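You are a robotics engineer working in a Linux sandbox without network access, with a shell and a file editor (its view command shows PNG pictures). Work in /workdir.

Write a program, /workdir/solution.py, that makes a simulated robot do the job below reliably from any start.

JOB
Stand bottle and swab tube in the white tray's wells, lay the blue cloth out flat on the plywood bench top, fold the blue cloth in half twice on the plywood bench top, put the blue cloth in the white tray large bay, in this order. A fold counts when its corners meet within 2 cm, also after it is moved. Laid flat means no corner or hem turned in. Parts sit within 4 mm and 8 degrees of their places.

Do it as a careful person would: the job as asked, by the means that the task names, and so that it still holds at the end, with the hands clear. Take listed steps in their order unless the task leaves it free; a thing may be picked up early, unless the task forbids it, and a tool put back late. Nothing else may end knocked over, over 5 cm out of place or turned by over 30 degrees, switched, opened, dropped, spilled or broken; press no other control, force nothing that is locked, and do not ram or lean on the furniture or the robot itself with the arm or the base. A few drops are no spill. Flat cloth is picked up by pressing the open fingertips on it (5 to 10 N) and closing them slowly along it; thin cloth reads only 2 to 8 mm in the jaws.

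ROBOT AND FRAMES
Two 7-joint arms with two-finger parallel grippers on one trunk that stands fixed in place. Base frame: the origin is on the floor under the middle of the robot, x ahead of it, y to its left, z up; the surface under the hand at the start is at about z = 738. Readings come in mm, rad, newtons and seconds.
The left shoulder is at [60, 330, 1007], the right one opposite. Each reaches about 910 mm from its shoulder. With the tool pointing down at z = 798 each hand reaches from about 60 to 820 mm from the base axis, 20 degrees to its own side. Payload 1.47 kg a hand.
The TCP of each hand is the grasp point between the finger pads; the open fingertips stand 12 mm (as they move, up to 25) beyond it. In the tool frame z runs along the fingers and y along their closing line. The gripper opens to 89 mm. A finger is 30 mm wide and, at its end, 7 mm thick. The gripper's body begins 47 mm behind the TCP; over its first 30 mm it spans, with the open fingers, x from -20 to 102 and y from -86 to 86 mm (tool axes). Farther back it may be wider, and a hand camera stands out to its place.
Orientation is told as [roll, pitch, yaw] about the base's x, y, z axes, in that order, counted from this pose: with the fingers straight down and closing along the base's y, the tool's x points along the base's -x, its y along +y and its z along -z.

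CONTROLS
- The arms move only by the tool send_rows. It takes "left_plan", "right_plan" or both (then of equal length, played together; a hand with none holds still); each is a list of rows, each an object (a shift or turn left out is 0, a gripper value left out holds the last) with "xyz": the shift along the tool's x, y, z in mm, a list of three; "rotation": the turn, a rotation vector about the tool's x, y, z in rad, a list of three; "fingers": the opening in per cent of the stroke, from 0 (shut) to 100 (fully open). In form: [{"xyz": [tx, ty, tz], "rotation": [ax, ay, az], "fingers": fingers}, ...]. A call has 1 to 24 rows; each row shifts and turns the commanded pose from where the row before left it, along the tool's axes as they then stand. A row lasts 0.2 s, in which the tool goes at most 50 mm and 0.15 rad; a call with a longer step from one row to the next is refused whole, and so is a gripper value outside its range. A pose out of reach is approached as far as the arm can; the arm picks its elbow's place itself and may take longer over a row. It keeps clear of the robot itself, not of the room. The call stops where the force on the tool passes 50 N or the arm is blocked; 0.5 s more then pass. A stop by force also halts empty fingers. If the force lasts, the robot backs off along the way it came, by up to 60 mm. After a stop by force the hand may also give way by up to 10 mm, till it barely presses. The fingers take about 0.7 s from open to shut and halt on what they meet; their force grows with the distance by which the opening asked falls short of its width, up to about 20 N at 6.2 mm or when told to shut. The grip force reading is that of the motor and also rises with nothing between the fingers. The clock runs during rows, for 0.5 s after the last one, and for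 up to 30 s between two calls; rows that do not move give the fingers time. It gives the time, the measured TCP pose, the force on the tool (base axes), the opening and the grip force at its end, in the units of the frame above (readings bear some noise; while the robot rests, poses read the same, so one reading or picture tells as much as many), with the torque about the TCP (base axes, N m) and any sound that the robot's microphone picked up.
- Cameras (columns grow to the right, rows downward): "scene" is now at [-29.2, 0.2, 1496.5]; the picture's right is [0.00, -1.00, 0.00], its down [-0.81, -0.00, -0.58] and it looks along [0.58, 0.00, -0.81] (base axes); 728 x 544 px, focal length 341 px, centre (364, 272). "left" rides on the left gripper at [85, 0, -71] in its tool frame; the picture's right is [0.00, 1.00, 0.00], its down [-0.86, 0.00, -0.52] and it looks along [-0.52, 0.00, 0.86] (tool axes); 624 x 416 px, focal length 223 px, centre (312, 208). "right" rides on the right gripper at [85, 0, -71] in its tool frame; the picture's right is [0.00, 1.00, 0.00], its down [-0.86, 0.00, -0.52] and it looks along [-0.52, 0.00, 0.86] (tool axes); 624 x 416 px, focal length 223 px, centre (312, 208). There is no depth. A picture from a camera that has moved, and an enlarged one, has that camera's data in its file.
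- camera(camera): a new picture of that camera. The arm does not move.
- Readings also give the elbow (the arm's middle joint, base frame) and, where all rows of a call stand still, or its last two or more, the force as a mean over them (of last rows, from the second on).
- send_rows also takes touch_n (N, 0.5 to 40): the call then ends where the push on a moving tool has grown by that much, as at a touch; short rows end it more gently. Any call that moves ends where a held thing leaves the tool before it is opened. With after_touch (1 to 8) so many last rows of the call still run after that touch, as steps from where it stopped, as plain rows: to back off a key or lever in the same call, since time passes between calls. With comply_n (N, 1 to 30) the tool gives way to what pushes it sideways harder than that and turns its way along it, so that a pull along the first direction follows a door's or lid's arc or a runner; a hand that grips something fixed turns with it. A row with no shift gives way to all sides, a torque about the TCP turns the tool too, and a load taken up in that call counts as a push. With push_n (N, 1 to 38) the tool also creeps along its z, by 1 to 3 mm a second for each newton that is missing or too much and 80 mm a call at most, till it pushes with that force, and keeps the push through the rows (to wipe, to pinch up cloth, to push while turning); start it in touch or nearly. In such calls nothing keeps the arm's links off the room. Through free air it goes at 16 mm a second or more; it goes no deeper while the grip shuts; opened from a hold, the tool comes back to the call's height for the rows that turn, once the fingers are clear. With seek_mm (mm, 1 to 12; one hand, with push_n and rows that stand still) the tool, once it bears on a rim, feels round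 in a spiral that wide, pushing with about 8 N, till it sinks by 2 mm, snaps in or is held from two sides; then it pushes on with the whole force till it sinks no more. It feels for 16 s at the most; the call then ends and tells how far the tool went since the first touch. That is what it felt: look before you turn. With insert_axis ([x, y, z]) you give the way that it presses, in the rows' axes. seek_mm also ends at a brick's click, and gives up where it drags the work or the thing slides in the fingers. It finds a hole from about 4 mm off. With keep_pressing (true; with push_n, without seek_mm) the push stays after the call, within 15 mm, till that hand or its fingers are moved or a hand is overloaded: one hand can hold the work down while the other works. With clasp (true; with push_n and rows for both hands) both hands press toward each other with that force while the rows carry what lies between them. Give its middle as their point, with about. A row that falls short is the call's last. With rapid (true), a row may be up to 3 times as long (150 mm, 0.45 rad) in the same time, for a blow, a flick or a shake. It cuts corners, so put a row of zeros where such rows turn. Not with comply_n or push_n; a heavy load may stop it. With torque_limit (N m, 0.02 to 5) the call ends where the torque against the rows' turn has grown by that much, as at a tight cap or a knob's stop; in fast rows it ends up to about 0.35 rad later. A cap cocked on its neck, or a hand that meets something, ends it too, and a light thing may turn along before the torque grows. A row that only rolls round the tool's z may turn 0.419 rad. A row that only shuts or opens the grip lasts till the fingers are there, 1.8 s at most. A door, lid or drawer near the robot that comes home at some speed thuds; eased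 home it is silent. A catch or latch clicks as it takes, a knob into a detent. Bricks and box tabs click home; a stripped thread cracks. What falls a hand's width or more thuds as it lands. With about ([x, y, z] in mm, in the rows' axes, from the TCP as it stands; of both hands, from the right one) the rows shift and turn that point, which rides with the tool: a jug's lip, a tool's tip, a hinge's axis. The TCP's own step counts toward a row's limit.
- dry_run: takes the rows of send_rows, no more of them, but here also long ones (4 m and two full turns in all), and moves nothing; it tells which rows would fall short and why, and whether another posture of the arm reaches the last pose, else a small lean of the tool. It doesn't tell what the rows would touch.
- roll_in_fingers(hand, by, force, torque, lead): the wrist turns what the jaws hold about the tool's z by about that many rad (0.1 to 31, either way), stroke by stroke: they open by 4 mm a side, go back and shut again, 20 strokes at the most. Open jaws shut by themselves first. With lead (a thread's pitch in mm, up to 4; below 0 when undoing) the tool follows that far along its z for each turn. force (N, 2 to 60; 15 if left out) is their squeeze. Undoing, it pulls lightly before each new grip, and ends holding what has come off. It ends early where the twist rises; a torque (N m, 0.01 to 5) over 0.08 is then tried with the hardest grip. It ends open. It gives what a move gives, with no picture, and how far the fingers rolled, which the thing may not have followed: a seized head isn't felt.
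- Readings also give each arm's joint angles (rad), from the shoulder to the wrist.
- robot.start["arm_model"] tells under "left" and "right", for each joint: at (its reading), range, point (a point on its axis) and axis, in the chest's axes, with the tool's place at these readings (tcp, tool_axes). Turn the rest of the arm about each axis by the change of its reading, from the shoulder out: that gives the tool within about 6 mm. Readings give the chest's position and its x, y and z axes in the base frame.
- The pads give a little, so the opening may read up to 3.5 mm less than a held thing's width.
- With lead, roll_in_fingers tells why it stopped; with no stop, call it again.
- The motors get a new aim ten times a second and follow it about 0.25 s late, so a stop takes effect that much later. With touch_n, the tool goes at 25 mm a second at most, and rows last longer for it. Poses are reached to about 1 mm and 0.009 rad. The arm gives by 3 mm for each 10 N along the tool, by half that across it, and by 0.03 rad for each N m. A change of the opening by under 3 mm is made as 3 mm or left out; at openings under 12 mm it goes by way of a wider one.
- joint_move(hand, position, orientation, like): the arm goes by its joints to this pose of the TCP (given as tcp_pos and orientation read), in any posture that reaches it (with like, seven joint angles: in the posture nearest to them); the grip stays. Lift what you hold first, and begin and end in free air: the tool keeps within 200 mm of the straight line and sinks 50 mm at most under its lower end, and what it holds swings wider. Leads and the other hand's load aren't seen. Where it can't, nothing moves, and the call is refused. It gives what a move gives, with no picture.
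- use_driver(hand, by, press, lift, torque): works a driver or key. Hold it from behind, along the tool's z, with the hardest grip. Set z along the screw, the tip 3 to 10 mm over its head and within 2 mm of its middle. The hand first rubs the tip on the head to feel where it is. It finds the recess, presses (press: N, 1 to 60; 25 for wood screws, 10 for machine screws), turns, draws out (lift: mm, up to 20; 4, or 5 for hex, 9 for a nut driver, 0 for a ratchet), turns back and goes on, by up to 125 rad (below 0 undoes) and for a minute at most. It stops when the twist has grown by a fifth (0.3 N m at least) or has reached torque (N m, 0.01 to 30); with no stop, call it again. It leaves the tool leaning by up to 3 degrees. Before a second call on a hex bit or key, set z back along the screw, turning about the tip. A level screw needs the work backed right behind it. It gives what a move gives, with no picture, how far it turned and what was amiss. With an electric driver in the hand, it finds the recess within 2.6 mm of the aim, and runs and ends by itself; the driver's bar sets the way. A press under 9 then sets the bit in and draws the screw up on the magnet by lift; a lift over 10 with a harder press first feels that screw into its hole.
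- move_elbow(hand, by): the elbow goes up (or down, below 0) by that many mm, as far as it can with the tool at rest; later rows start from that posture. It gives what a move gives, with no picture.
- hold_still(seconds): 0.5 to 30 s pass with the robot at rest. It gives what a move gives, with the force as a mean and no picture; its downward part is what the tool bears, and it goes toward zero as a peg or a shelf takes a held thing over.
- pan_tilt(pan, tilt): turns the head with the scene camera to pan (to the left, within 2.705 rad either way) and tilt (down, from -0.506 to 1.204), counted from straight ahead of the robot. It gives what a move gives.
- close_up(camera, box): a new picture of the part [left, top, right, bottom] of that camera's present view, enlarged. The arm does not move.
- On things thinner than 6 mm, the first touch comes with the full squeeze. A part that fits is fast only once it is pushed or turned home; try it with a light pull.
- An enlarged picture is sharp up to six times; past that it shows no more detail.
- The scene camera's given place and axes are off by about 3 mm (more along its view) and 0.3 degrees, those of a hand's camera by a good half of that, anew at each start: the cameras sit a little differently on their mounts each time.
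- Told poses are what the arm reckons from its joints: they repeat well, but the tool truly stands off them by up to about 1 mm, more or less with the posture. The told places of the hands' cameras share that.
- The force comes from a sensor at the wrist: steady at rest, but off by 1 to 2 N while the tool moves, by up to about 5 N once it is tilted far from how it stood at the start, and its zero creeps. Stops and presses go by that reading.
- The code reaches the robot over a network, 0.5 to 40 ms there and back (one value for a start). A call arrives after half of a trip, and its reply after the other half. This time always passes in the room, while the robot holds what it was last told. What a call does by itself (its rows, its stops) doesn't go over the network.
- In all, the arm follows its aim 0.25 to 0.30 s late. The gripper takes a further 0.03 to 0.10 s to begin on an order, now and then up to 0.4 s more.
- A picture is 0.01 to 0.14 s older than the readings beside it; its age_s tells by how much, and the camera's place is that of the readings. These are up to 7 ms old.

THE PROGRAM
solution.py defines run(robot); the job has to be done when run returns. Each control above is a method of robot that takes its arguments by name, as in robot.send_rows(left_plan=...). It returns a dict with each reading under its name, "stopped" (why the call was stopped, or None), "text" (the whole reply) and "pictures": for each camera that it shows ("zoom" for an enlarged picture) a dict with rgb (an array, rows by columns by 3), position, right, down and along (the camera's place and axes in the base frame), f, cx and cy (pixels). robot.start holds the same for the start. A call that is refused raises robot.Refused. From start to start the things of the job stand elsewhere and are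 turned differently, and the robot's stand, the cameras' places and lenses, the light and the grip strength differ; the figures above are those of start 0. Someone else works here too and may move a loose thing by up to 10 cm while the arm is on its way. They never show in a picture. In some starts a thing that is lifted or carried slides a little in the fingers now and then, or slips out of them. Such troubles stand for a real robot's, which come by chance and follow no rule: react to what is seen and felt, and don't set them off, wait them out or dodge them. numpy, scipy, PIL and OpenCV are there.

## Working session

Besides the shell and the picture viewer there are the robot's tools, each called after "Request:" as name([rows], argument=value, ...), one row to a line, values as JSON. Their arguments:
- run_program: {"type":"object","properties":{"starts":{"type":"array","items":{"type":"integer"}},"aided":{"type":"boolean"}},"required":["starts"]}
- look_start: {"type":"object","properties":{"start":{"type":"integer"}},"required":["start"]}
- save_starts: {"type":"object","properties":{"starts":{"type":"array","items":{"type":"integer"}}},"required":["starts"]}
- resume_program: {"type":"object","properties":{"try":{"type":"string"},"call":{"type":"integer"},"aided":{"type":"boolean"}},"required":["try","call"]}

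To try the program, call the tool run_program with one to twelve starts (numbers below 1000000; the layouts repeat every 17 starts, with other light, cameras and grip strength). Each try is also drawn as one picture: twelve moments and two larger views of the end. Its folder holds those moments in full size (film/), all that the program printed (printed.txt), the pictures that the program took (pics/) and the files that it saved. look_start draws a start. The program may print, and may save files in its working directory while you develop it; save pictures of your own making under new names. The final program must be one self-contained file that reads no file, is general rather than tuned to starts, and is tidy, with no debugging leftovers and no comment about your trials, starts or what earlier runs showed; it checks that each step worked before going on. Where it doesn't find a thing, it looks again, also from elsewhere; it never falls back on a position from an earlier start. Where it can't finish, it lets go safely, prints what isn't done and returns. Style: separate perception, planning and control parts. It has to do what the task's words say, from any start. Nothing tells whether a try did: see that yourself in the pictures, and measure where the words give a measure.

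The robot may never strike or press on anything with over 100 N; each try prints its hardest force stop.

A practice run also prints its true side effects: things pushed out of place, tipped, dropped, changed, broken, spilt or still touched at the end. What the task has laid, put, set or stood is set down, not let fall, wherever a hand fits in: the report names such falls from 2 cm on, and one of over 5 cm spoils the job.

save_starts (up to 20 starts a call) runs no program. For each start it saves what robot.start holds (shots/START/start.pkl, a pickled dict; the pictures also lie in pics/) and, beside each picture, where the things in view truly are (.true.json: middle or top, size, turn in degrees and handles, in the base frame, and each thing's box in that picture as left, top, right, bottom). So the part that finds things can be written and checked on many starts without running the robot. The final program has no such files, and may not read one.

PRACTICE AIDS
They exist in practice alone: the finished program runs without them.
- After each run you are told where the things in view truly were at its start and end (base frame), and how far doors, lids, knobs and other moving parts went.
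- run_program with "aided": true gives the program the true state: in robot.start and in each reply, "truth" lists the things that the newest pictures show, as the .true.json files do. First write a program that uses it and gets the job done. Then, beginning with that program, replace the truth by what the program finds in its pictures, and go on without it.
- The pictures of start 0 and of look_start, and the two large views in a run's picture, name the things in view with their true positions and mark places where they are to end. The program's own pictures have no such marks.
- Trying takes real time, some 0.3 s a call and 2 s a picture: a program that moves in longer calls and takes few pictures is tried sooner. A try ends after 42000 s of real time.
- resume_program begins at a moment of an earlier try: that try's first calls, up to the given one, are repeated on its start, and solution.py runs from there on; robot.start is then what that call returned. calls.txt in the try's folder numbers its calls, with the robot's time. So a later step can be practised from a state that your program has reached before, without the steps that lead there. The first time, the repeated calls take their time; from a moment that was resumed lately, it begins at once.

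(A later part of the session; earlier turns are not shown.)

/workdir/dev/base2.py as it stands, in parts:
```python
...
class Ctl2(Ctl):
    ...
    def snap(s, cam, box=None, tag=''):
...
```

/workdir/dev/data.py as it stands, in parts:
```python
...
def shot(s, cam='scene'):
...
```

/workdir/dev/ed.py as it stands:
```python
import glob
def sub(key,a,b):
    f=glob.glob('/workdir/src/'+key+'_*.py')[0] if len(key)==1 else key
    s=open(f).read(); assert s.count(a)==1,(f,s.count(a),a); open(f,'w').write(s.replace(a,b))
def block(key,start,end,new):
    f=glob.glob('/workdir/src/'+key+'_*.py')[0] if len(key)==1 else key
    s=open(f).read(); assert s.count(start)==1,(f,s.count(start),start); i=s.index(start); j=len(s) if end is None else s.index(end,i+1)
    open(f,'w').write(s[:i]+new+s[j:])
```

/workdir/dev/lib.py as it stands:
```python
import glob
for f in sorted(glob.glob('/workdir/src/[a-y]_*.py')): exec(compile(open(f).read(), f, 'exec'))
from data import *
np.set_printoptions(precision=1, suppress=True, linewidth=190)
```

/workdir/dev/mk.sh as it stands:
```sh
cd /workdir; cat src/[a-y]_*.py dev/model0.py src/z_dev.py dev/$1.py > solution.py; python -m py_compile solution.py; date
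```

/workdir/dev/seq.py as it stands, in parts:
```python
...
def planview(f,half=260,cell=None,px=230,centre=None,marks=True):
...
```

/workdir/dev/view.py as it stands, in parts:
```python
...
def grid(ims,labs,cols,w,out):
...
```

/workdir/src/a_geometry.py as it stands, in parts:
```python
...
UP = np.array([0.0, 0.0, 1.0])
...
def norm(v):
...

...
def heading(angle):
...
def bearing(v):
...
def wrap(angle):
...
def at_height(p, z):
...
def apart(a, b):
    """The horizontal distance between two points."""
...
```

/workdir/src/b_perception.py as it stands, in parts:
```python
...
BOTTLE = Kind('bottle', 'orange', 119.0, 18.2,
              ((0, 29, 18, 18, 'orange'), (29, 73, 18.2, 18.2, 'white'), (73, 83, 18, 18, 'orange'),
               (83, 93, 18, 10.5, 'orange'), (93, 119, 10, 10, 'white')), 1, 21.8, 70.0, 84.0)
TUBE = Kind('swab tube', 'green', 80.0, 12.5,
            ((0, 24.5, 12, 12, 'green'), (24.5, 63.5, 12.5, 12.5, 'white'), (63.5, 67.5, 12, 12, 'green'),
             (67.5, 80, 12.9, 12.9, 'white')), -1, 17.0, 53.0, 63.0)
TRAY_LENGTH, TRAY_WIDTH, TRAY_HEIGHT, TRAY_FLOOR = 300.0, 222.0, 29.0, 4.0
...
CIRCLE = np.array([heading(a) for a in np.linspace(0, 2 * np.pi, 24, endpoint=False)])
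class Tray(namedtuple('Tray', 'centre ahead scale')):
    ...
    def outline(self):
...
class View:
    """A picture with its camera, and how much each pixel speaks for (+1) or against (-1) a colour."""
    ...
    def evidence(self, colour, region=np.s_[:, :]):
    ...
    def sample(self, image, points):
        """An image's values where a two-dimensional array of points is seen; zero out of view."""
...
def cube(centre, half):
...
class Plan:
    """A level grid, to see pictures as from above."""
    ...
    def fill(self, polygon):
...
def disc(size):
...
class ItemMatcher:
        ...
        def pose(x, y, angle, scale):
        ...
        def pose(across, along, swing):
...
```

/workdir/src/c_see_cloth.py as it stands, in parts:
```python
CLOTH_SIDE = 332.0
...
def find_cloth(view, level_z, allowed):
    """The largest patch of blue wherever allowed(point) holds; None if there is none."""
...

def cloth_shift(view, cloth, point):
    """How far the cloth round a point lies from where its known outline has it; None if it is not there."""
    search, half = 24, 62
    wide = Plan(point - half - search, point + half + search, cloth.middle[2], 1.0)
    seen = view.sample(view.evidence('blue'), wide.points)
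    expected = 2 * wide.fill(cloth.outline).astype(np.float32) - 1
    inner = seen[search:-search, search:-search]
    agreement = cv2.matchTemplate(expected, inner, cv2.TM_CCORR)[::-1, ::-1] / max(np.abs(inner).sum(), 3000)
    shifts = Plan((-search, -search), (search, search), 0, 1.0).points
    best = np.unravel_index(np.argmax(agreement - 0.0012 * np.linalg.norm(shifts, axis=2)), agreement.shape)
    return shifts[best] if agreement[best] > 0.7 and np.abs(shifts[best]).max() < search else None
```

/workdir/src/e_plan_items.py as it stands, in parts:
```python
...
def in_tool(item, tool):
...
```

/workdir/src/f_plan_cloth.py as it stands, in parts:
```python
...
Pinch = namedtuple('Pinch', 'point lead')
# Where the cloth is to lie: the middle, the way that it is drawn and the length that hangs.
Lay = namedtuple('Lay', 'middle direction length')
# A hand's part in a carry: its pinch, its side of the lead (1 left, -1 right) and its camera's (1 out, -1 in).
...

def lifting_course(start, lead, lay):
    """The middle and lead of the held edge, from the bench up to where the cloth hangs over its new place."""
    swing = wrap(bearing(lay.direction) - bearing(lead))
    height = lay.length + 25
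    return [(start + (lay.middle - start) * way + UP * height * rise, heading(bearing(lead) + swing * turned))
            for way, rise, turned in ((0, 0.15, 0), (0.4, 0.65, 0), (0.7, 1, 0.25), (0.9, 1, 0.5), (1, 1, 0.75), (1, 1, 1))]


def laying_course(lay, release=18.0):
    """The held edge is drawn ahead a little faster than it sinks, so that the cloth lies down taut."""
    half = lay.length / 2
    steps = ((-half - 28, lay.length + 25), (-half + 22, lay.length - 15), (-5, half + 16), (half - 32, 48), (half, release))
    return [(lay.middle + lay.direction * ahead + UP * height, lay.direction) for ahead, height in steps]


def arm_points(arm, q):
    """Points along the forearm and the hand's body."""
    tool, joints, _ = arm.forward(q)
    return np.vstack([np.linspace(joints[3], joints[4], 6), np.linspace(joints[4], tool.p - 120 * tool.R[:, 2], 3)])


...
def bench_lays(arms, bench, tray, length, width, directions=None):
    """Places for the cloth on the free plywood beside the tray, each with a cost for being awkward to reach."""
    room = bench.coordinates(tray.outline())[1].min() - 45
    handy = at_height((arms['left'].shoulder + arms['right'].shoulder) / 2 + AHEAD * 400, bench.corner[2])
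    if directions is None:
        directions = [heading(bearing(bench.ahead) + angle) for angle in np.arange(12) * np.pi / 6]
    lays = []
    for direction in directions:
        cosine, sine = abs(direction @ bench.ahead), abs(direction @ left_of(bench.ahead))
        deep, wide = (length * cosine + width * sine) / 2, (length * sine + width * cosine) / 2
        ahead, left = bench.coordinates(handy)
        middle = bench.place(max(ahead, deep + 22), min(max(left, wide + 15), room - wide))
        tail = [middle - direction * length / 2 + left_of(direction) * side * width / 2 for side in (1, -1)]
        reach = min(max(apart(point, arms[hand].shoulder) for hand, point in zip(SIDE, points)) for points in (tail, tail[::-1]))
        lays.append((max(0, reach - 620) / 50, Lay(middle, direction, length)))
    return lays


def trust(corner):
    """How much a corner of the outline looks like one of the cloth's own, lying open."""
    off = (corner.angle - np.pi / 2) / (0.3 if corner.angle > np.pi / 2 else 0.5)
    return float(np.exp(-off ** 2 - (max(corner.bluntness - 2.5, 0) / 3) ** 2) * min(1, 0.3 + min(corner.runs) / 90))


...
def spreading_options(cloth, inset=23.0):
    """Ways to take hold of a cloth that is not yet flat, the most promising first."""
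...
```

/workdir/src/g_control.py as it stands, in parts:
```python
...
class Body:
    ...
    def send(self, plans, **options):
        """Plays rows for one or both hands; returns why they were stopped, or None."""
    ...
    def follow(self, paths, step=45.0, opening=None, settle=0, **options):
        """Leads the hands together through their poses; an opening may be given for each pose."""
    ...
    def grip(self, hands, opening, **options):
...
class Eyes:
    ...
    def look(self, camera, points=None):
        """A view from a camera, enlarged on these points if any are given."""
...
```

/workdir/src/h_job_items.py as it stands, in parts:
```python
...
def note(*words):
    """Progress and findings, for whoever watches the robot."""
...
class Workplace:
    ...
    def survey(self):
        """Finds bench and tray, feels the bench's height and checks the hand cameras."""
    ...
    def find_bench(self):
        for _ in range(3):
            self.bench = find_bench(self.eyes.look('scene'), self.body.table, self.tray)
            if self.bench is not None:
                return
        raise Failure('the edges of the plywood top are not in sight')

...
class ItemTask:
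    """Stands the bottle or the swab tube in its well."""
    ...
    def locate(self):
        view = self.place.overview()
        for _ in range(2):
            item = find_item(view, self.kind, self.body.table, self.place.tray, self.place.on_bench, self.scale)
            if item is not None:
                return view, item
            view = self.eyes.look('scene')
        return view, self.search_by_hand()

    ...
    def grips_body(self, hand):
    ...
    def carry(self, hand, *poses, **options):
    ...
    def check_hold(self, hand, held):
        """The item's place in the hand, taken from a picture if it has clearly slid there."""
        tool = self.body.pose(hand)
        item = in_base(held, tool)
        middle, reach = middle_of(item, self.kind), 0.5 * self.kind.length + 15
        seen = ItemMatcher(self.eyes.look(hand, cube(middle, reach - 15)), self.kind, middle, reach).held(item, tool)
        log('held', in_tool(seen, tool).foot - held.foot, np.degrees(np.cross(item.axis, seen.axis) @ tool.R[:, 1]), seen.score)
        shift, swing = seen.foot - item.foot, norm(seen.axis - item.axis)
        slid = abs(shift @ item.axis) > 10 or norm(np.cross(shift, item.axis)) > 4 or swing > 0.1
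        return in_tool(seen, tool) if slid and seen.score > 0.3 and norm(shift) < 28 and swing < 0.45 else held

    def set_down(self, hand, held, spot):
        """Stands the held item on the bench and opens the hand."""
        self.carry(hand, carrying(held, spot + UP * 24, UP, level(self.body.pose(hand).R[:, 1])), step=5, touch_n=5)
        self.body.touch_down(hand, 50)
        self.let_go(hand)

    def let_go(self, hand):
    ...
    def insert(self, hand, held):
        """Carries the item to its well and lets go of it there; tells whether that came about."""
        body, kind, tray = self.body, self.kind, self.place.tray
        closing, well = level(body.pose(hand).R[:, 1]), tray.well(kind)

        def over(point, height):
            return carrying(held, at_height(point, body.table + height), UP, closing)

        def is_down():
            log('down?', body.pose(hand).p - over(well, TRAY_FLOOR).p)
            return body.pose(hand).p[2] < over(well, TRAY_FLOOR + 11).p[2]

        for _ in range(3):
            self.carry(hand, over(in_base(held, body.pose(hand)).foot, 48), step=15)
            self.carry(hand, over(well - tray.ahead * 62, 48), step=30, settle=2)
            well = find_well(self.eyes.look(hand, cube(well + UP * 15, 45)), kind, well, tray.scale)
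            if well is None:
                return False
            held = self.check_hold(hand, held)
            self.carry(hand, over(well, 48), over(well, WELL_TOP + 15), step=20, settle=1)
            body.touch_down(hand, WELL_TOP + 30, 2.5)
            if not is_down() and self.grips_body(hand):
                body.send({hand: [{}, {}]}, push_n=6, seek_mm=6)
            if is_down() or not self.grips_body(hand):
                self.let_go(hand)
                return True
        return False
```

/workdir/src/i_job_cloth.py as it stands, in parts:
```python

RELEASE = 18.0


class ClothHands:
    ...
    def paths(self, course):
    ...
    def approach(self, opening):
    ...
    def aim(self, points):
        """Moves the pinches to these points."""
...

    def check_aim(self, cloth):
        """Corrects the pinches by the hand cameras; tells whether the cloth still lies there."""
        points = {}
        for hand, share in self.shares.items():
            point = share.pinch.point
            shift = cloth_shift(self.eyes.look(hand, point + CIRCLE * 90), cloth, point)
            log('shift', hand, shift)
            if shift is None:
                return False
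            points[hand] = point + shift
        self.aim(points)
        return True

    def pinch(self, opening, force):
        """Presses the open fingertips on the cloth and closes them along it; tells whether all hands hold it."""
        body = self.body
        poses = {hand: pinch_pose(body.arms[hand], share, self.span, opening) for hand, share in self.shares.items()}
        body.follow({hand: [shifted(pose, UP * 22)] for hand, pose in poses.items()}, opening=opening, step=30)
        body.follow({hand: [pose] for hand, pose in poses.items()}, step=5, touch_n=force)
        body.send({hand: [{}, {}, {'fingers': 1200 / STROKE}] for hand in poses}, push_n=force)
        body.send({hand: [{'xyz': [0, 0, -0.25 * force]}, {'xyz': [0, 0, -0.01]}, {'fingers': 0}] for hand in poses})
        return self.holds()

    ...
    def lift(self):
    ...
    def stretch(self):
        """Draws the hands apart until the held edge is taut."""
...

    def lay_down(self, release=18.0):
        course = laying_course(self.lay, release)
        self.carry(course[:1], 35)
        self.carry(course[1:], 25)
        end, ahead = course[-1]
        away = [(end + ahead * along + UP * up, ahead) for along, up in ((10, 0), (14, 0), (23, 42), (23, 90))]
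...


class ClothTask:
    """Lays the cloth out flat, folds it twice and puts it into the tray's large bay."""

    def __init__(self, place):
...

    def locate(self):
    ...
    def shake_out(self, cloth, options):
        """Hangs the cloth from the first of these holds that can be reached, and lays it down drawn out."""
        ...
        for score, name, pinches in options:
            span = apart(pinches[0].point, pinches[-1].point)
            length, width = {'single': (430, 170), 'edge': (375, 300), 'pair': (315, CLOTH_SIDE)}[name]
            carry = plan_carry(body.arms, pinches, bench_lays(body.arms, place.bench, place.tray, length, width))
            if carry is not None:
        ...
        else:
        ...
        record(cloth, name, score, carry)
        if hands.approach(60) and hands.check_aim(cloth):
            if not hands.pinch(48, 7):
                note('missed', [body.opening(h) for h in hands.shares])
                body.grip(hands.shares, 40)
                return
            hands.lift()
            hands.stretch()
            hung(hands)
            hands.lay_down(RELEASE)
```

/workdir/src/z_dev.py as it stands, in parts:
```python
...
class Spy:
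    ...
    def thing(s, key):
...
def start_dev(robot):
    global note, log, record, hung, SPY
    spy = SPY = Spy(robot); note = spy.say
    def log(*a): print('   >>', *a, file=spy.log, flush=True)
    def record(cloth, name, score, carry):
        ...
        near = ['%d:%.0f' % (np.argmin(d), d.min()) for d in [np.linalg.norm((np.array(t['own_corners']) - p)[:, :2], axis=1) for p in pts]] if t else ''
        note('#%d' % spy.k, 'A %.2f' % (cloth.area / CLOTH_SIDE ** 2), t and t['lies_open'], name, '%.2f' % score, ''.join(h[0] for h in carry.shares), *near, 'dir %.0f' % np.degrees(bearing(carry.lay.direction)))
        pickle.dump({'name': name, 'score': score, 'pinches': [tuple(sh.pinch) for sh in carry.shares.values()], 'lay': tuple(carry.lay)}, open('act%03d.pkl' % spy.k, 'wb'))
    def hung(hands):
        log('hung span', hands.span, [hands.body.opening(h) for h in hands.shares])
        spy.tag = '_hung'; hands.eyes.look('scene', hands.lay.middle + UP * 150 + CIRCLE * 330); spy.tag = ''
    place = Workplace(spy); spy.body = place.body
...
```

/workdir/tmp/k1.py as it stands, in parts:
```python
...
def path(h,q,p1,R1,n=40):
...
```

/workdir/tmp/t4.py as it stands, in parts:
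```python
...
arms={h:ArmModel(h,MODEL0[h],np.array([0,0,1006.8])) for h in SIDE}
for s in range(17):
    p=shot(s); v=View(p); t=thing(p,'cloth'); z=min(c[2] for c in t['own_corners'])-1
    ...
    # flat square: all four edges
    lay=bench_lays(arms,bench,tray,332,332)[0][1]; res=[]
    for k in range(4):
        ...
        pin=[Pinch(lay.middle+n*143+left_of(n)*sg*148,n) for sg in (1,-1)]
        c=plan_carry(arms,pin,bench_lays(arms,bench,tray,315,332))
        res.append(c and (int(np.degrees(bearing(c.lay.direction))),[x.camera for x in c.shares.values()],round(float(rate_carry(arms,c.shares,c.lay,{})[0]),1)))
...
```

View /workdir/tmp/a.png

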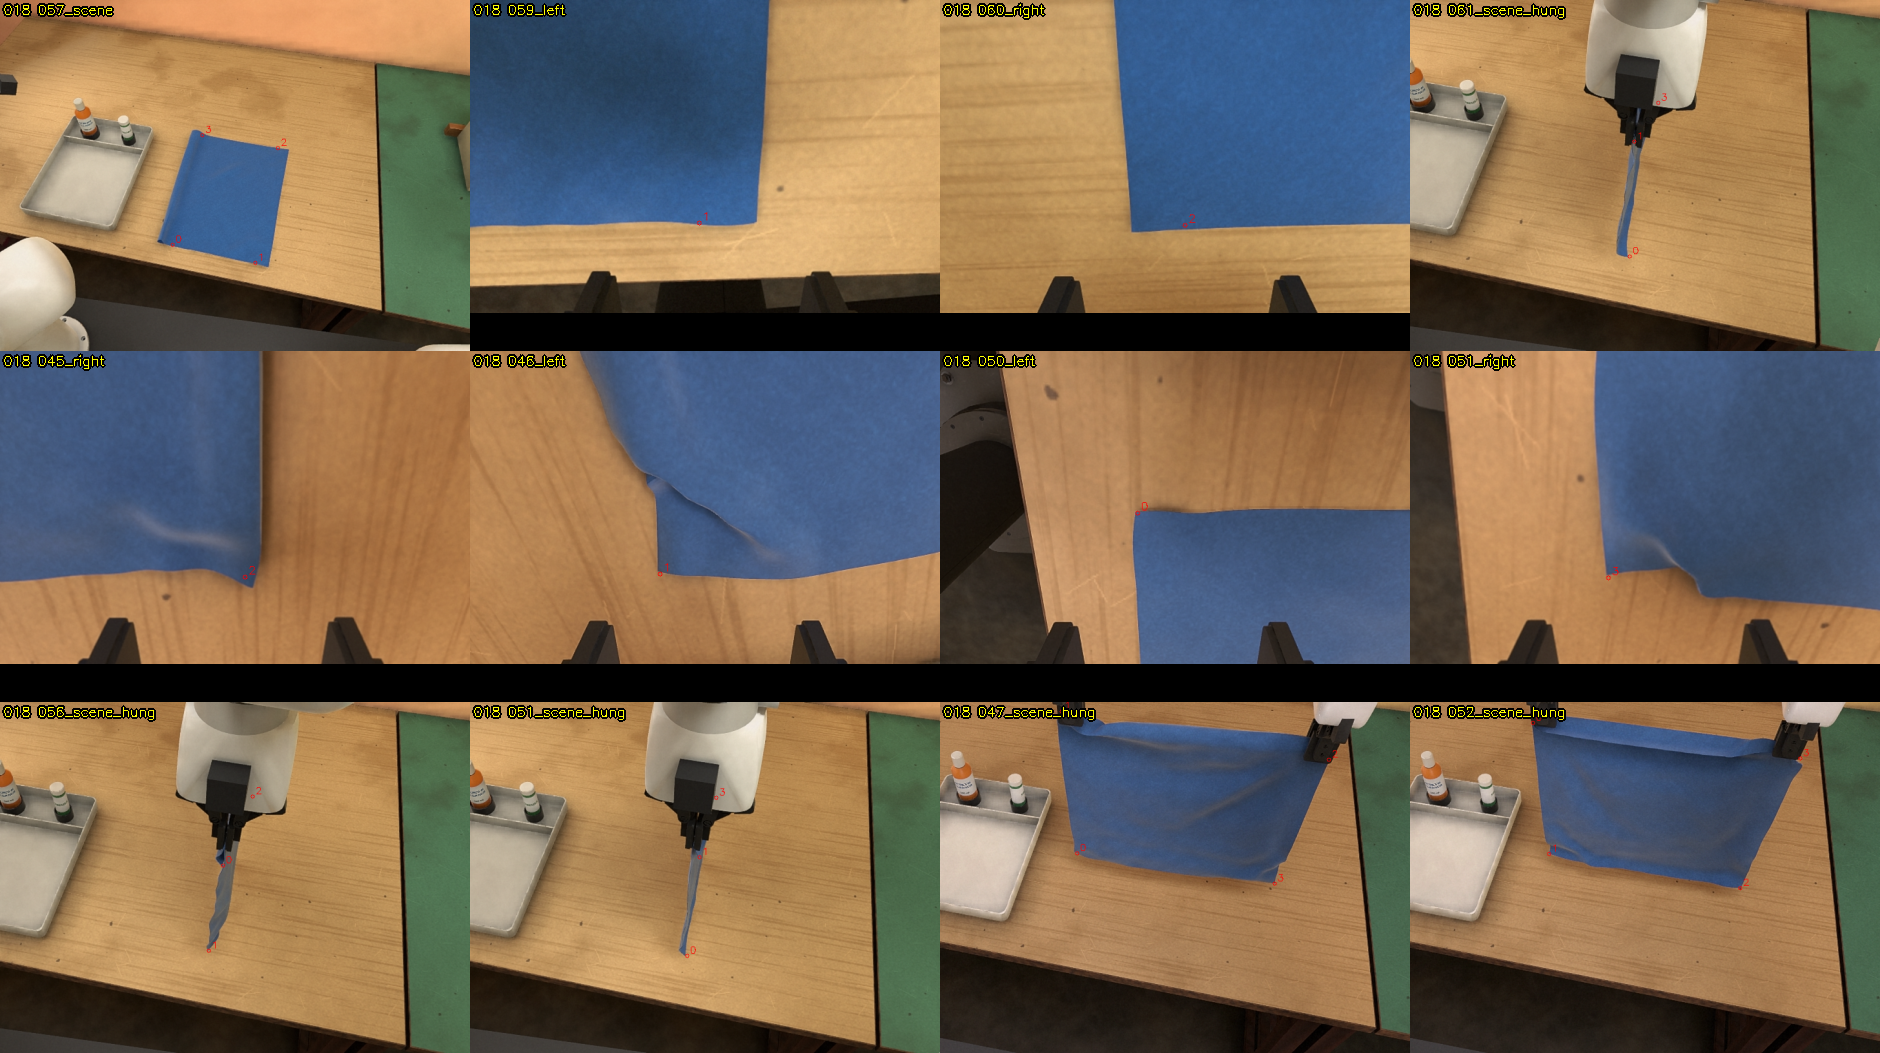

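```bash
cd /workdir && cat > tmp/t8.py <<'E'
import sys,time; sys.path.insert(0,'dev')
from lib import *
for s in (15,4,7,0):
    fs=sorted(glob.glob(f'runs/018_start{s}/snap*scene*.pkl'))
    for i,f in enumerate(fs):
        if 'hung' in f and int(f.split('snap')[1][:3])>38:
            o=''
            for g in (f,fs[i+1]):
                d=snap(g); t=thing(d,'cloth'); C=np.array(t['own_corners'])
                o+=' | sides %s z %s top %d open %.2f'%(np.linalg.norm(C-np.roll(C,-1,0),axis=1).astype(int),(C[:,2]-d['table']).astype(int),t['top_z']-d['table'],t['lies_open'])
            print(s,f.split('snap')[1][:3],o)
d=snap('runs/018_start15/snap060_right.pkl'); v=View(d); cl=find_cloth(v,d['table']+3,lambda p:True); C=np.array(thing(d,'cloth')['own_corners'])
print([np.linalg.norm(C-c.point,axis=1).min() for c in cl.corners])
d=snap('runs/018_start15/snap059_left.pkl'); v=View(d); cl=find_cloth(v,d['table']+3,lambda p:True)
print([np.linalg.norm(C-c.point,axis=1).min() for c in cl.corners])
E
python tmp/t8.py; grep -A32 ">> #48" runs/018_start15/log.txt | cut -c1-100 | grep -v close_up | tail -24
```

```text
15 041  | sides [269 322 272 322] z [ 52 321 324  52] top 355 open 0.06 | sides [313 287 325 335] z [1 1 1 3] top 33 open 0.89
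15 046  | sides [297 308 313 327] z [396  99  98 411] top 416 open 0.07 | sides [325 328 330 328] z [ 1  3  4 13] top 13 open 1.00
15 051  | sides [267 335 271 330] z [ 48 315 327  56] top 358 open 0.07 | sides [279 312 271 336] z [1 1 1 1] top 33 open 0.84
15 056  | sides [239 326 266 336] z [309  70  72 338] top 354 open 0.08 | sides [186 332 206 331] z [1 1 1 1] top 23 open 0.78
15 061  | sides [244 327 264 324] z [ 97 341 337  73] top 357 open 0.07 | sides [217 327 223 332] z [1 1 1 1] top 17 open 0.78
4 043  | sides [307 275 325 269] z [ 70  75 347 339] top 361 open 0.11 | sides [324 285 319 280] z [1 1 7 1] top 32 open 0.85
4 048  | sides [315 248 325 279] z [335 320  74  56] top 353 open 0.12 | sides [324 267 329 288] z [1 1 1 1] top 17 open 0.89
4 053  | sides [328 267 323 256] z [125 123 390 381] top 417 open 0.08 | sides [333 261 325 237] z [1 1 4 2] top 32 open 0.83
4 058  | sides [285 260 289 245] z [339  54  53 341] top 361 open 0.08 | sides [274 202 258 225] z [  1   1   3 -19] top 27 open 0.73
4 063  | sides [248 246 262 219] z [164 142 388 379] top 425 open 0.10 | sides [328 229 252 222] z [0 1 1 1] top 26 open 0.75
4 068  | sides [285 260 268 236] z [339  56  75 340] top 365 open 0.07 | sides [265 247 284 213] z [-18   1   1  -5] top 25 open 0.76
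7 040  | sides [339 307 310 288] z [338 341  34  52] top 355 open 0.05 | sides [331 318 307 298] z [-16 -13   1  24] top 24 open 0.96
7 049  | sides [331 294 292 305] z [112  99 393 412] top 414 open 0.06 | sides [334 298 289 268] z [ 1  1  1 18] top 18 open 0.92
7 054  | sides [322 251 303 275] z [346 320  69  74] top 354 open 0.07 | sides [324 239 306 277] z [ 1  1  1 14] top 17 open 0.83
7 059  | sides [310 272 280 270] z [141 113 384 406] top 415 open 0.10 | sides [328 239 290 264] z [1 1 1 5] top 27 open 0.82
0 041  | sides [295 299 287 306] z [338  44  50 337] top 356 open 0.05 | sides [322 309 318 303] z [-5 13  1 -4] top 16 open 0.96
0 046  | sides [264 305 273 298] z [326  63  54 326] top 352 open 0.08 | sides [283 315 289 290] z [ 1 13  1  1] top 27 open 0.91
0 051  | sides [308 324 285 314] z [ 99 407 395 110] top 416 open 0.09 | sides [291 325 296 285] z [ 1 14  1  5] top 18 open 0.94
0 056  | sides [293 266 315 232] z [140 168   1   1] top 168 open 0.62 | sides [290 322 319 272] z [ 1 19  1  1] top 20 open 0.92
[np.float64(30.187416932610635), np.float64(78.38196117498366), np.float64(143.27060179987237), np.float64(113.5090574396)]
[np.float64(111.6087588010425), np.float64(142.67194371017993), np.float64(56.131496782838646), np.float64(31.6224080180496)]
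179 send_rows t=324.2 wall 0.8 {'left_plan': 3, 'right_plan': 3} 
       left [385.3, 145.9, 777.8] F [0.2, 0.2, 0.2] o 48.4 0.1 q [1.1, 0.1, -0.6, 2.6, 0.1, 0.5, -1.
       right [365.7, -145.3, 778.1] F [-0.3, 0.5, 0.0] o 47.6 0.0 q [0.1, 0.0, 0.4, 2.7, -0.0, 0.5, 
180 send_rows t=326.6 wall 4.0 {'left_plan': 5, 'right_plan': 5, 'touch_n': 7} 
       left [386.2, 145.9, 757.4] F [0.5, 0.1, 0.2] o 48.4 0.0 q [1.1, 0.2, -0.6, 2.6, 0.2, 0.4, -1.
       right [365.6, -145.1, 756.9] F [-0.2, 0.4, 0.1] o 47.6 0.2 q [0.1, 0.1, 0.4, 2.7, -0.1, 0.4, 
181 send_rows t=329.2 wall 8.2 {'left_plan': 3, 'right_plan': 3, 'push_n': 7} 
       left [388.3, 144.7, 758.6] F [0.4, -0.1, 8.9] o 14.3 8.8 q [1.1, 0.2, -0.5, 2.6, 0.2, 0.4, -1
       right [366.8, -144.6, 758.5] F [0.1, 0.8, 3.5] o 9.9 1.3 q [0.1, 0.1, 0.4, 2.7, -0.1, 0.4, 2.
182 send_rows t=335.2 wall 20.1 {'left_plan': 3, 'right_plan': 3} 
       left [387.5, 145.0, 758.9] F [0.4, 0.3, 4.7] o 12.7 25.2 q [1.1, 0.2, -0.5, 2.6, 0.2, 0.4, -1
       right [365.7, -145.2, 758.5] F [0.5, 0.8, 2.4] o 2.3 9.2 q [0.1, 0.1, 0.4, 2.7, -0.1, 0.4, 2.
183 send_rows t=340.2 wall 17.4 {'left_plan': 22, 'right_plan': 22} 
       left [313.0, 12.5, 1094.6] F [0.3, 0.1, 0.3] o 1.6 27.8 q [1.0, -0.2, -0.1, 1.9, -0.0, 1.5, 0
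       right [602.2, -13.0, 1094.1] F [-0.5, 0.7, -0.8] o 2.3 8.9 q [0.2, 0.5, 0.4, 1.1, -0.2, 1.4, 
184 send_rows t=341.5 wall 3.5 {'left_plan': 10, 'right_plan': 10, 'touch_n': 2.2} stopped in row 4 
       left [306.4, 12.3, 1094.9] F [0.9, 0.3, 0.1] o 1.6 27.7 q [1.0, -0.3, -0.0, 1.9, -0.0, 1.5, 0
       right [608.9, -14.0, 1095.3] F [-0.9, 0.6, -0.2] o 2.3 9.2 q [0.2, 0.4, 0.4, 1.2, -0.2, 1.4, 
   >> hung span 302.5058523321627 [1.6, 2.3]
186 send_rows t=344.1 wall 7.5 {'left_plan': 6, 'right_plan': 6} 
       left [324.0, 196.9, 1096.6] F [0.5, 0.2, 0.2] o 1.6 27.8 q [0.8, -0.6, -0.2, 2.2, -0.1, 1.6, 
       right [616.7, 162.6, 1093.3] F [-0.8, 1.0, -0.3] o 2.3 9.1 q [0.4, 0.6, 0.4, 1.2, -0.3, 0.9, 
187 send_rows t=349.6 wall 17.4 {'left_plan': 21, 'right_plan': 21} 
       left [297.5, -142.7, 791.8] F [0.3, 0.2, 0.0] o 1.6 28.0 q [1.1, 0.4, 0.0, 2.0, -0.0, 0.7, 1.
```

```bash
cd /workdir && cat > tmp/t9.py <<'E'
import sys,time; sys.path.insert(0,'dev')
from seq import *
ims=[]
for s,k in ((6,50),(6,59),(15,43),(0,48),(15,53),(12,47)):
    im,P=planview(f'runs/018_start{s}/snap{k:03d}_scene.pkl',half=200,px=600)
    g=im[...,2].astype(np.float32); m=(im[...,2].astype(int)>im[...,0].astype(int)+15).astype(np.float32)
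    bg=cv2.GaussianBlur(g*m,(0,0),25)/np.maximum(cv2.GaussianBlur(m,(0,0),25),1e-3)
    e=np.clip(128+(cv2.GaussianBlur(g,(0,0),1.2)-bg)*9,0,255)*m
    ims.append(e.astype(np.uint8))
grid(ims,3,600)
E
python tmp/t9.py
```

```text
(no output)
```

View /workdir/tmp/a.png

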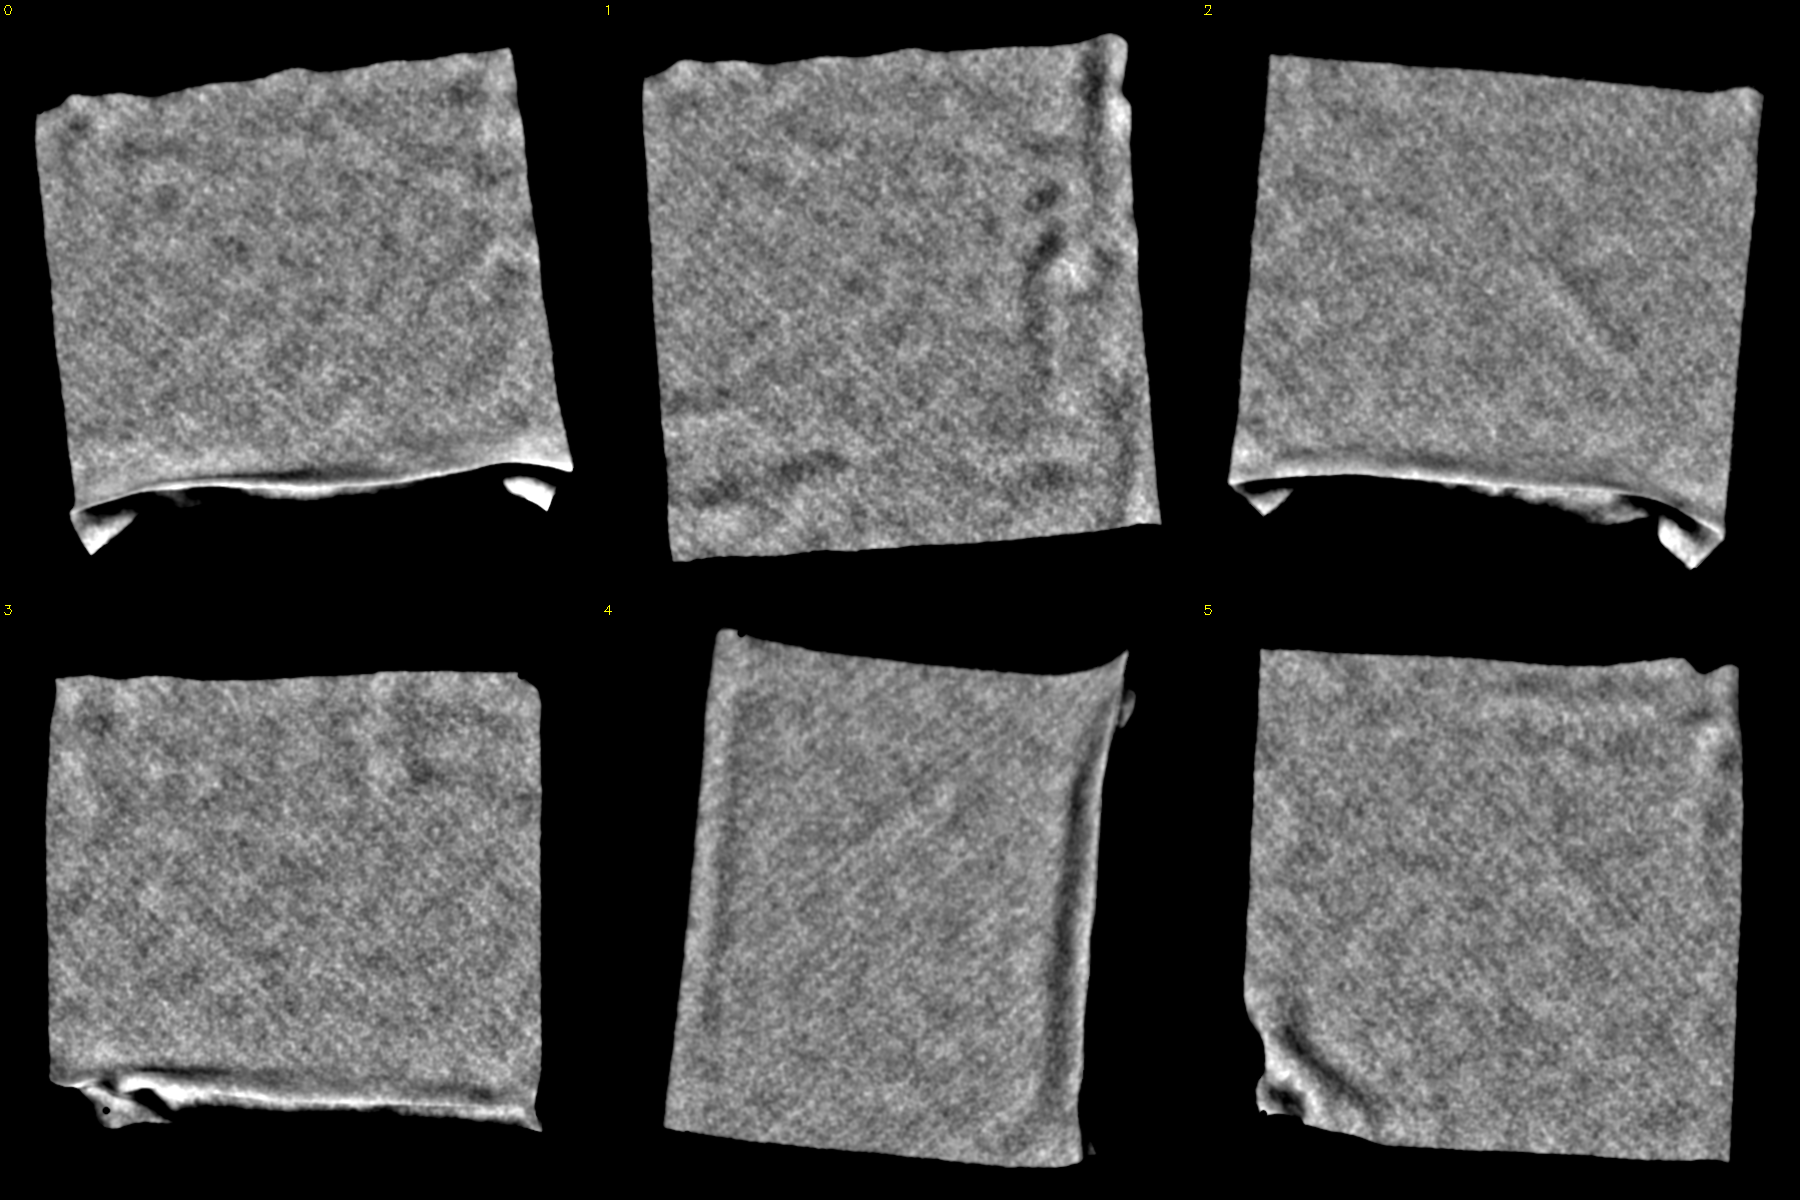

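```bash
cd /workdir && for s in 2:39 3:26 3:29 10:34; do grep -A16 ">> #${s#*:} " runs/018_start${s%:*}/log.txt | grep -E "stopped|shift|short|joint_move|#" | cut -c1-260; done; grep -h "shift" runs/018_start0/log.txt | tr -d '\n' | sed 's/   >> shift//g'; echo; grep -h "shift" runs/018_start7/log.txt | tr -d '\n' | sed 's/   >> shift//g'; echo; grep -E ">>|stopped|seek|snap" runs/018_start13/log.txt | cut -c1-130 | sed -n 9,48p
```

```text
   >> #39 A 0.38 0.39 edge 0.21 rl 0:39 2:95 dir 4
   >> shift right [-1. -9.  0.]
   >> shift left None
   >> #26 A 0.25 0.25 single 0.08 r 0:38 dir -64
   >> shift right None
   >> #29 A 0.25 0.25 pair 0.20 lr 3:15 0:35 dir -94
   >> #29 A 0.25 0.25 pair 0.20 lr 3:15 0:35 dir -94
   >> shift left [-1. -2.  0.]
   >> shift right None
   >> #34 A 0.58 0.56 edge 0.37 lr 3:29 0:110 dir -83
   >> shift left [0. 2. 0.]
   >> shift right None
 right [-3.  6.  0.] right [-17.   4.   0.] left [-11.   6.   0.] left [-4.  6.  0.] right [-1.  5.  0.] left [-4.  1.  0.] right [-2.  5.  0.] left [3. 8. 0.] right [4. 3. 0.] left [-5.  5.  0.] right [-3.  4.  0.] left [-3.  3.  0.] right [-2.  5.  0.] left [-3.  5.  0.] right [-2.  2.  0.]
 right [-16.  -4.   0.] left [-9. -6.  0.] right [-12.  -7.   0.] left [ 1. -5.  0.] left [ 0. -4.  0.] right [ 0. -4.  0.] left [ 6. -4.  0.] right [ 6. -4.  0.] left [ 1. -5.  0.] right [0. 0. 0.] left [-1. -4.  0.] right [-1. -4.  0.] left [ 1. -5.  0.] right [-4. -2.  0.]
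18 close_up scene snap 7 wall 0.5
21 close_up right snap 8 wall 0.6
27 close_up right snap 9 wall 0.5
   >> held [ 0.9 -0.   0.1] 1.9258564722434413 0.6455687383730719
29 send_rows t=48.0 wall 2.3 {'right_plan': 17, 'touch_n': 3.0} stopped in row 10 (right hand): the force on the tool changed by a
34 close_up scene snap 10 wall 0.7
36 close_up left snap 11 wall 0.5
42 close_up left snap 12 wall 0.6
43 close_up left snap 13 wall 0.4
   >> held [  2.4   0.  -11.3] -2.369677146766522 0.41762161199541203
45 send_rows t=75.6 wall 2.1 {'left_plan': 18, 'touch_n': 2.5} stopped in row 10 (left hand): the force on the tool changed by as 
   >> down? [ 0.2 -0.1 12.2]
46 send_rows t=92.7 wall 17.9 {'left_plan': 2, 'push_n': 6, 'seek_mm': 6} 
   >> down? [-4.  -4.3 11.6]
49 close_up left snap 14 wall 0.5
50 close_up left snap 15 wall 0.4
   >> held [-2.5  0.   1.7] -0.9609621872578458 0.45139699059174393
52 send_rows t=98.2 wall 1.1 {'left_plan': 18, 'touch_n': 2.5} stopped in row 4 (left hand): the force on the tool changed by as m
   >> down? [ 0.7  0.2 31.2]
53 send_rows t=103.7 wall 5.7 {'left_plan': 2, 'push_n': 6, 'seek_mm': 6} stopped in row 2 (left hand): it sank and bears again, o
   >> down? [ 1.  -1.9 11.5]
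56 close_up left snap 16 wall 0.5
57 close_up left snap 17 wall 0.5
   >> held [-2.6  0.  -0. ] -2.120974525581146 0.4470438878099416
59 send_rows t=109.5 wall 1.0 {'left_plan': 18, 'touch_n': 2.5} stopped in row 3 (left hand): the force on the tool changed by as 
   >> down? [-0.1  0.1 30.8]
60 send_rows t=115.1 wall 5.5 {'left_plan': 2, 'push_n': 6, 'seek_mm': 6} stopped in row 2 (left hand): it sank and bears again, o
   >> down? [ 0.6 -1.8 11.2]
61 close_up left snap 18 wall 0.5
   >> held [ -0.1   0.  -11.3] -4.734453015001307 0.4488898020634724
64 send_rows t=122.0 wall 1.6 {'left_plan': 17, 'touch_n': 3.0} stopped in row 7 (left hand): the force on the tool changed by as 
69 close_up scene snap 19 wall 0.6
71 close_up left snap 20 wall 0.5
77 close_up left snap 21 wall 0.5
78 close_up left snap 22 wall 0.4
   >> held [  3.   -0.  -12.3] -2.6390341144213116 0.4107893701104711
80 send_rows t=146.2 wall 2.0 {'left_plan': 18, 'touch_n': 2.5} stopped in row 9 (left hand): the force on the tool changed by as 
   >> down? [-0.1 -1.3 13.1]
81 send_rows t=163.3 wall 17.1 {'left_plan': 2, 'push_n': 6, 'seek_mm': 6} 
   >> down? [-3.2 -6.  12.4]
```

```bash
cd /workdir && python - <<'E'
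import sys; sys.path.insert(0,'dev')
from ed import *
# items: no axial estimate
block('h','        shift, swing = seen.foot - item.foot','    def set_down','''        shift, swing = seen.foot - item.foot, norm(seen.axis - item.axis)
        seen = seen._replace(foot=seen.foot - seen.axis * (shift @ seen.axis))
        slid = norm(seen.foot - item.foot) > 4.5 or swing > 0.1
        return in_tool(seen, tool) if slid and seen.score > 0.3 and norm(shift) < 28 and swing < 0.45 else held

''')
sub('h','if it has clearly slid there."""','if it has clearly swung or slid sideways."""')
block('h','        def is_down():','        for _ in range(3):\n            self.carry(hand, over(in_base','''        def height():
            log('height', body.pose(hand).p - over(well, TRAY_FLOOR).p)
            return body.pose(hand).p[2] - over(well, TRAY_FLOOR).p[2]

''')
block('h','            if not is_down() and self.grips_body(hand):',None,'''            first_touch = height()
            if first_touch > 14 and self.grips_body(hand):
                body.send({hand: [{}, {}]}, push_n=6, seek_mm=6)
            if height() < max(14, first_touch - 12) or not self.grips_body(hand):
                self.let_go(hand)
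                return True
        return False
''')
sub('h','        for _ in range(3):\n            self.carry(hand, over(in_base','        for _ in range(2):\n            self.carry(hand, over(in_base')
# cloth
sub('f',"""# Where the cloth is to lie: the middle, the way that it is drawn and the length that hangs.
Lay = namedtuple('Lay', 'middle direction length')""","""# How the cloth is laid: where the fingertips end, the way that they go and the length that hangs from them.
Lay = namedtuple('Lay', 'end direction length')""")
block('f','def lifting_course','def arm_points','''def lifting_course(start, lead, lay):
    """The middle and lead of the held edge, from the bench up to where the cloth hangs over its new place."""
    swing = wrap(bearing(lay.direction) - bearing(lead))
    shift, height = lay.end - lay.direction * lay.length / 2 - start, lay.length + 30
    return [(start + shift * way + UP * height * rise, heading(bearing(lead) + swing * turned))
            for way, rise, turned in ((0, 0.15, 0), (0.4, 0.65, 0), (0.7, 1, 0.25), (0.9, 1, 0.5), (1, 1, 0.75), (1, 1, 1))]


def laying_course(lay, release=18.0):
    """The held edge is drawn well ahead before it sinks, so that the cloth lies down taut."""
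    length = lay.length
    steps = ((length + 70, length + 16), (length - 40, length - 22), (length / 2 - 45, length / 2), (22, 55), (0, release))
    return [(lay.end - lay.direction * before + UP * height, lay.direction) for before, height in steps]


''')
sub('f',"        deep, wide = (length * cosine + width * sine) / 2, (length * sine + width * cosine) / 2\n","        deep, wide = (full * cosine + width * sine) / 2, (full * sine + width * cosine) / 2\n")
sub('f',"    lays = []\n    for direction","    lays, full = [], length + 45\n    for direction")
sub('f',"middle - direction * length / 2 + left_of","middle - direction * full / 2 + left_of")
sub('f',"Lay(middle, direction, length)","Lay(middle + direction * (length - full / 2 - 5), direction, length)")
sub('c',"def cloth_shift(view, cloth, point):",'''def has_moved(view, cloth):
    """Whether blue shows outside the cloth's known outline; the hands may hide part of it."""
    plan = Plan(cloth.outline.min(axis=0) - 100, cloth.outline.max(axis=0) + 100, cloth.middle[2], 3.0)
    outside = cv2.dilate(plan.fill(cloth.outline), disc(5)) == 0
    return np.sum(outside & (view.sample(view.evidence('blue'), plan.points) > 0.8)) * plan.cell ** 2 > 500


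def cloth_shift(view, cloth, point):''')
sub('c',"agreement[best] > 0.7 and","agreement[best] > 0.8 and")
block('i','    def check_aim','    def pinch','''    def check_aim(self, cloth):
        """Corrects the pinches by the hand cameras; tells whether the cloth still lies there."""
        shifts = {hand: cloth_shift(self.eyes.look(hand, share.pinch.point + CIRCLE * 90), cloth, share.pinch.point)
                  for hand, share in self.shares.items()}
        log('shift', shifts)
        if any(shift is None for shift in shifts.values()) and has_moved(self.eyes.look('scene'), cloth):
            note('The cloth has moved.')
            return False
        self.aim({hand: share.pinch.point + (0 if shifts[hand] is None else shifts[hand]) for hand, share in self.shares.items()})
        return True

''')
block('i','    def lay_down','class ClothTask','''    def shake(self):
        plans = {}
        for hand in self.shares:
            way = self.body.pose(hand).R.T @ self.lay.direction
            plans[hand] = [{'xyz': (way * s).tolist()} for s in (40, -80, 80, -80, 80, -80, 40, 0, 0, 0, 0, 0)]
        log('shake', self.body.send(plans, rapid=True))

    def lay_down(self, variant):
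        release = {'a': 18, 'b': 40, 'c': 6}[variant]
        course = laying_course(self.lay, release)
        self.carry(course[:1], 30)
        self.carry(course[1:], 25)
        peek(self, 'pre')
        end, ahead = course[-1]
        if variant == 'c':
            away = [(end + ahead * along + UP * up, ahead) for along, up in ((0, 0), (5, 0), (10, 0), (10, 50), (10, 100))]
            opening = [27, 50, 66, 66, 66]
        else:
            away = [(end + ahead * along + UP * up, ahead) for along, up in ((10, 0), (20, 0), (28, 0), (30, 42), (30, 90))]
            opening = [27, 50, 60, 60, 60]
        self.body.follow(self.paths(away), opening=opening, step=26)
        peek(self, 'post')


''')
sub('i',"RELEASE = 18.0\n","P = {}\n")
block('i','            span = apart(pinches[0].point','            carry = plan_carry','''            span = apart(pinches[0].point, pinches[-1].point)
            length, width = {'single': (400, 170), 'edge': (hanging_length(span), 300), 'pair': (290, CLOTH_SIDE)}[name]
''')
block('i','        if hands.approach(60)',None,'''        if hands.approach(60) and hands.check_aim(cloth):
            ok = hands.pinch(P['opening'], P['force'])
            log('pinched', [body.opening(h) for h in hands.shares])
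            if not ok:
                note('missed', [body.opening(h) for h in hands.shares])
                body.grip(hands.shares, 40)
                return
            hands.lift()
            hands.stretch()
            hung(hands)
            if P['shake']:
                hands.shake()
                hung(hands)
            hands.lay_down(P['release'])
''')
sub('f','def trust(corner):','''def hanging_length(span):
    """How far the cloth hangs down from a corner and a second point this far along its edge."""
    return float(np.hypot(CLOTH_SIDE - 42, max(0, CLOTH_SIDE - 40 - span)))


def trust(corner):''')
sub('z',"hands.lay.middle + UP * 150 + CIRCLE * 330); spy.tag = ''","hands.lay.end - hands.lay.direction * 150 + UP * 150 + CIRCLE * 330); spy.tag = ''\n    def peek(hands, tag):\n        if len(hands.shares) == 2:\n            h = next(iter(hands.shares)); tool = hands.body.pose(h)\n            spy.tag = '_' + tag; hands.eyes.look(h, cube(at_height(tool.p, hands.body.table + 15), 55)); spy.tag = ''")
sub('z',"global note, log, record, hung, SPY","global note, log, record, hung, peek, SPY")
sub('z',"        note('#%d' % spy.k,","        log('#%d' % spy.k,")
E
cat > dev/x3.py <<'E'
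STARTS = {}
def run(robot):
    spy, place = start_dev(robot)
    try:
        n = layout_of(robot)
        P['opening'], inset, P['force'] = [(48, 23, 7), (64, 30, 7), (78, 34, 7), (64, 30, 4)][ORDER.index(n) % 4]
        print(P)
        place.survey()
        note('items', [ItemTask(place, kind).run() for kind in (BOTTLE, TUBE)])
        task = ClothTask(place); rng = np.random.default_rng(n); out = []
        for k in range(10):
            cloth = task.locate(); options = spreading_options(cloth, inset)
            if k == 0: options = [o for o in options if o[1] == 'single']
            P['release'] = rng.choice(list('abc')); P['shake'] = cloth.area > 0.7 * CLOTH_SIDE ** 2 and rng.random() < 0.6; log('P', P)
            print(spy.thing('cloth')['lies_open'], P['release'] + 's' * bool(P['shake']), end=' ')
            task.shake_out(cloth, options)
        cloth = task.locate(); note('end', spy.thing('cloth')['lies_open'])
    except Exception:
        print(traceback.format_exc()[-700:])
ORDER = [0, 1, 2, 3, 5, 8, 9, 10, 13, 14, 15, 16]
E
python - <<'E'
import sys; sys.path.insert(0,'/workdir/dev')
from data import *
L=[thing(shot(s),'cloth')['centre'][:2] for s in range(17)]
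open('/workdir/src/z_dev.py','a').write('\nLAYOUTS = %s\ndef layout_of(robot):\n    c = [t for t in robot.start["truth"] if "cloth" in t["name"]][0]["centre"][:2]\n    return int(np.argmin(np.linalg.norm(np.array(LAYOUTS) - c, axis=1)))\n'%L)
E
sh dev/mk.sh x3; sed -i 's/lay.middle/lay.end/g; s/lay.end+n\*143/lay.end-lay.direction*120+n*143/; s/tray,332,332/tray,290,332/; s/tray,315,332/tray,290,332/; s/range(17)/(0,6,13)/' tmp/t4.py; python tmp/t4.py
```

```text
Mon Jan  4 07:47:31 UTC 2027
0 ('pair', np.float64(0.14), (['right', 'left'], [610, 26], 61)) 2 [585 -13] [(1, [-1, -1], 0.0), (91, [-1, -1], 0.0), (-178, [-1, -1], 1.3), (-88, [-1, -1], 0.0)] 3.0
6 ('single', 0.11, (['right'], [483, -213], -83)) 3 [664  22] [(6, [-1, -1], 0.0), (36, [-1, -1], 1.2), (-83, [-1, -1], 0.3), (-83, [1, -1], 0.0)] 6.0
13 ('pair', np.float64(0.28), (['right', 'left'], [634, 136], 72)) 1 [629  37] [(12, [-1, -1], 0.0), (42, [-1, -1], 1.0), (-77, [-1, -1], 0.3), (-77, [-1, -1], 1.0)] 3.9
```

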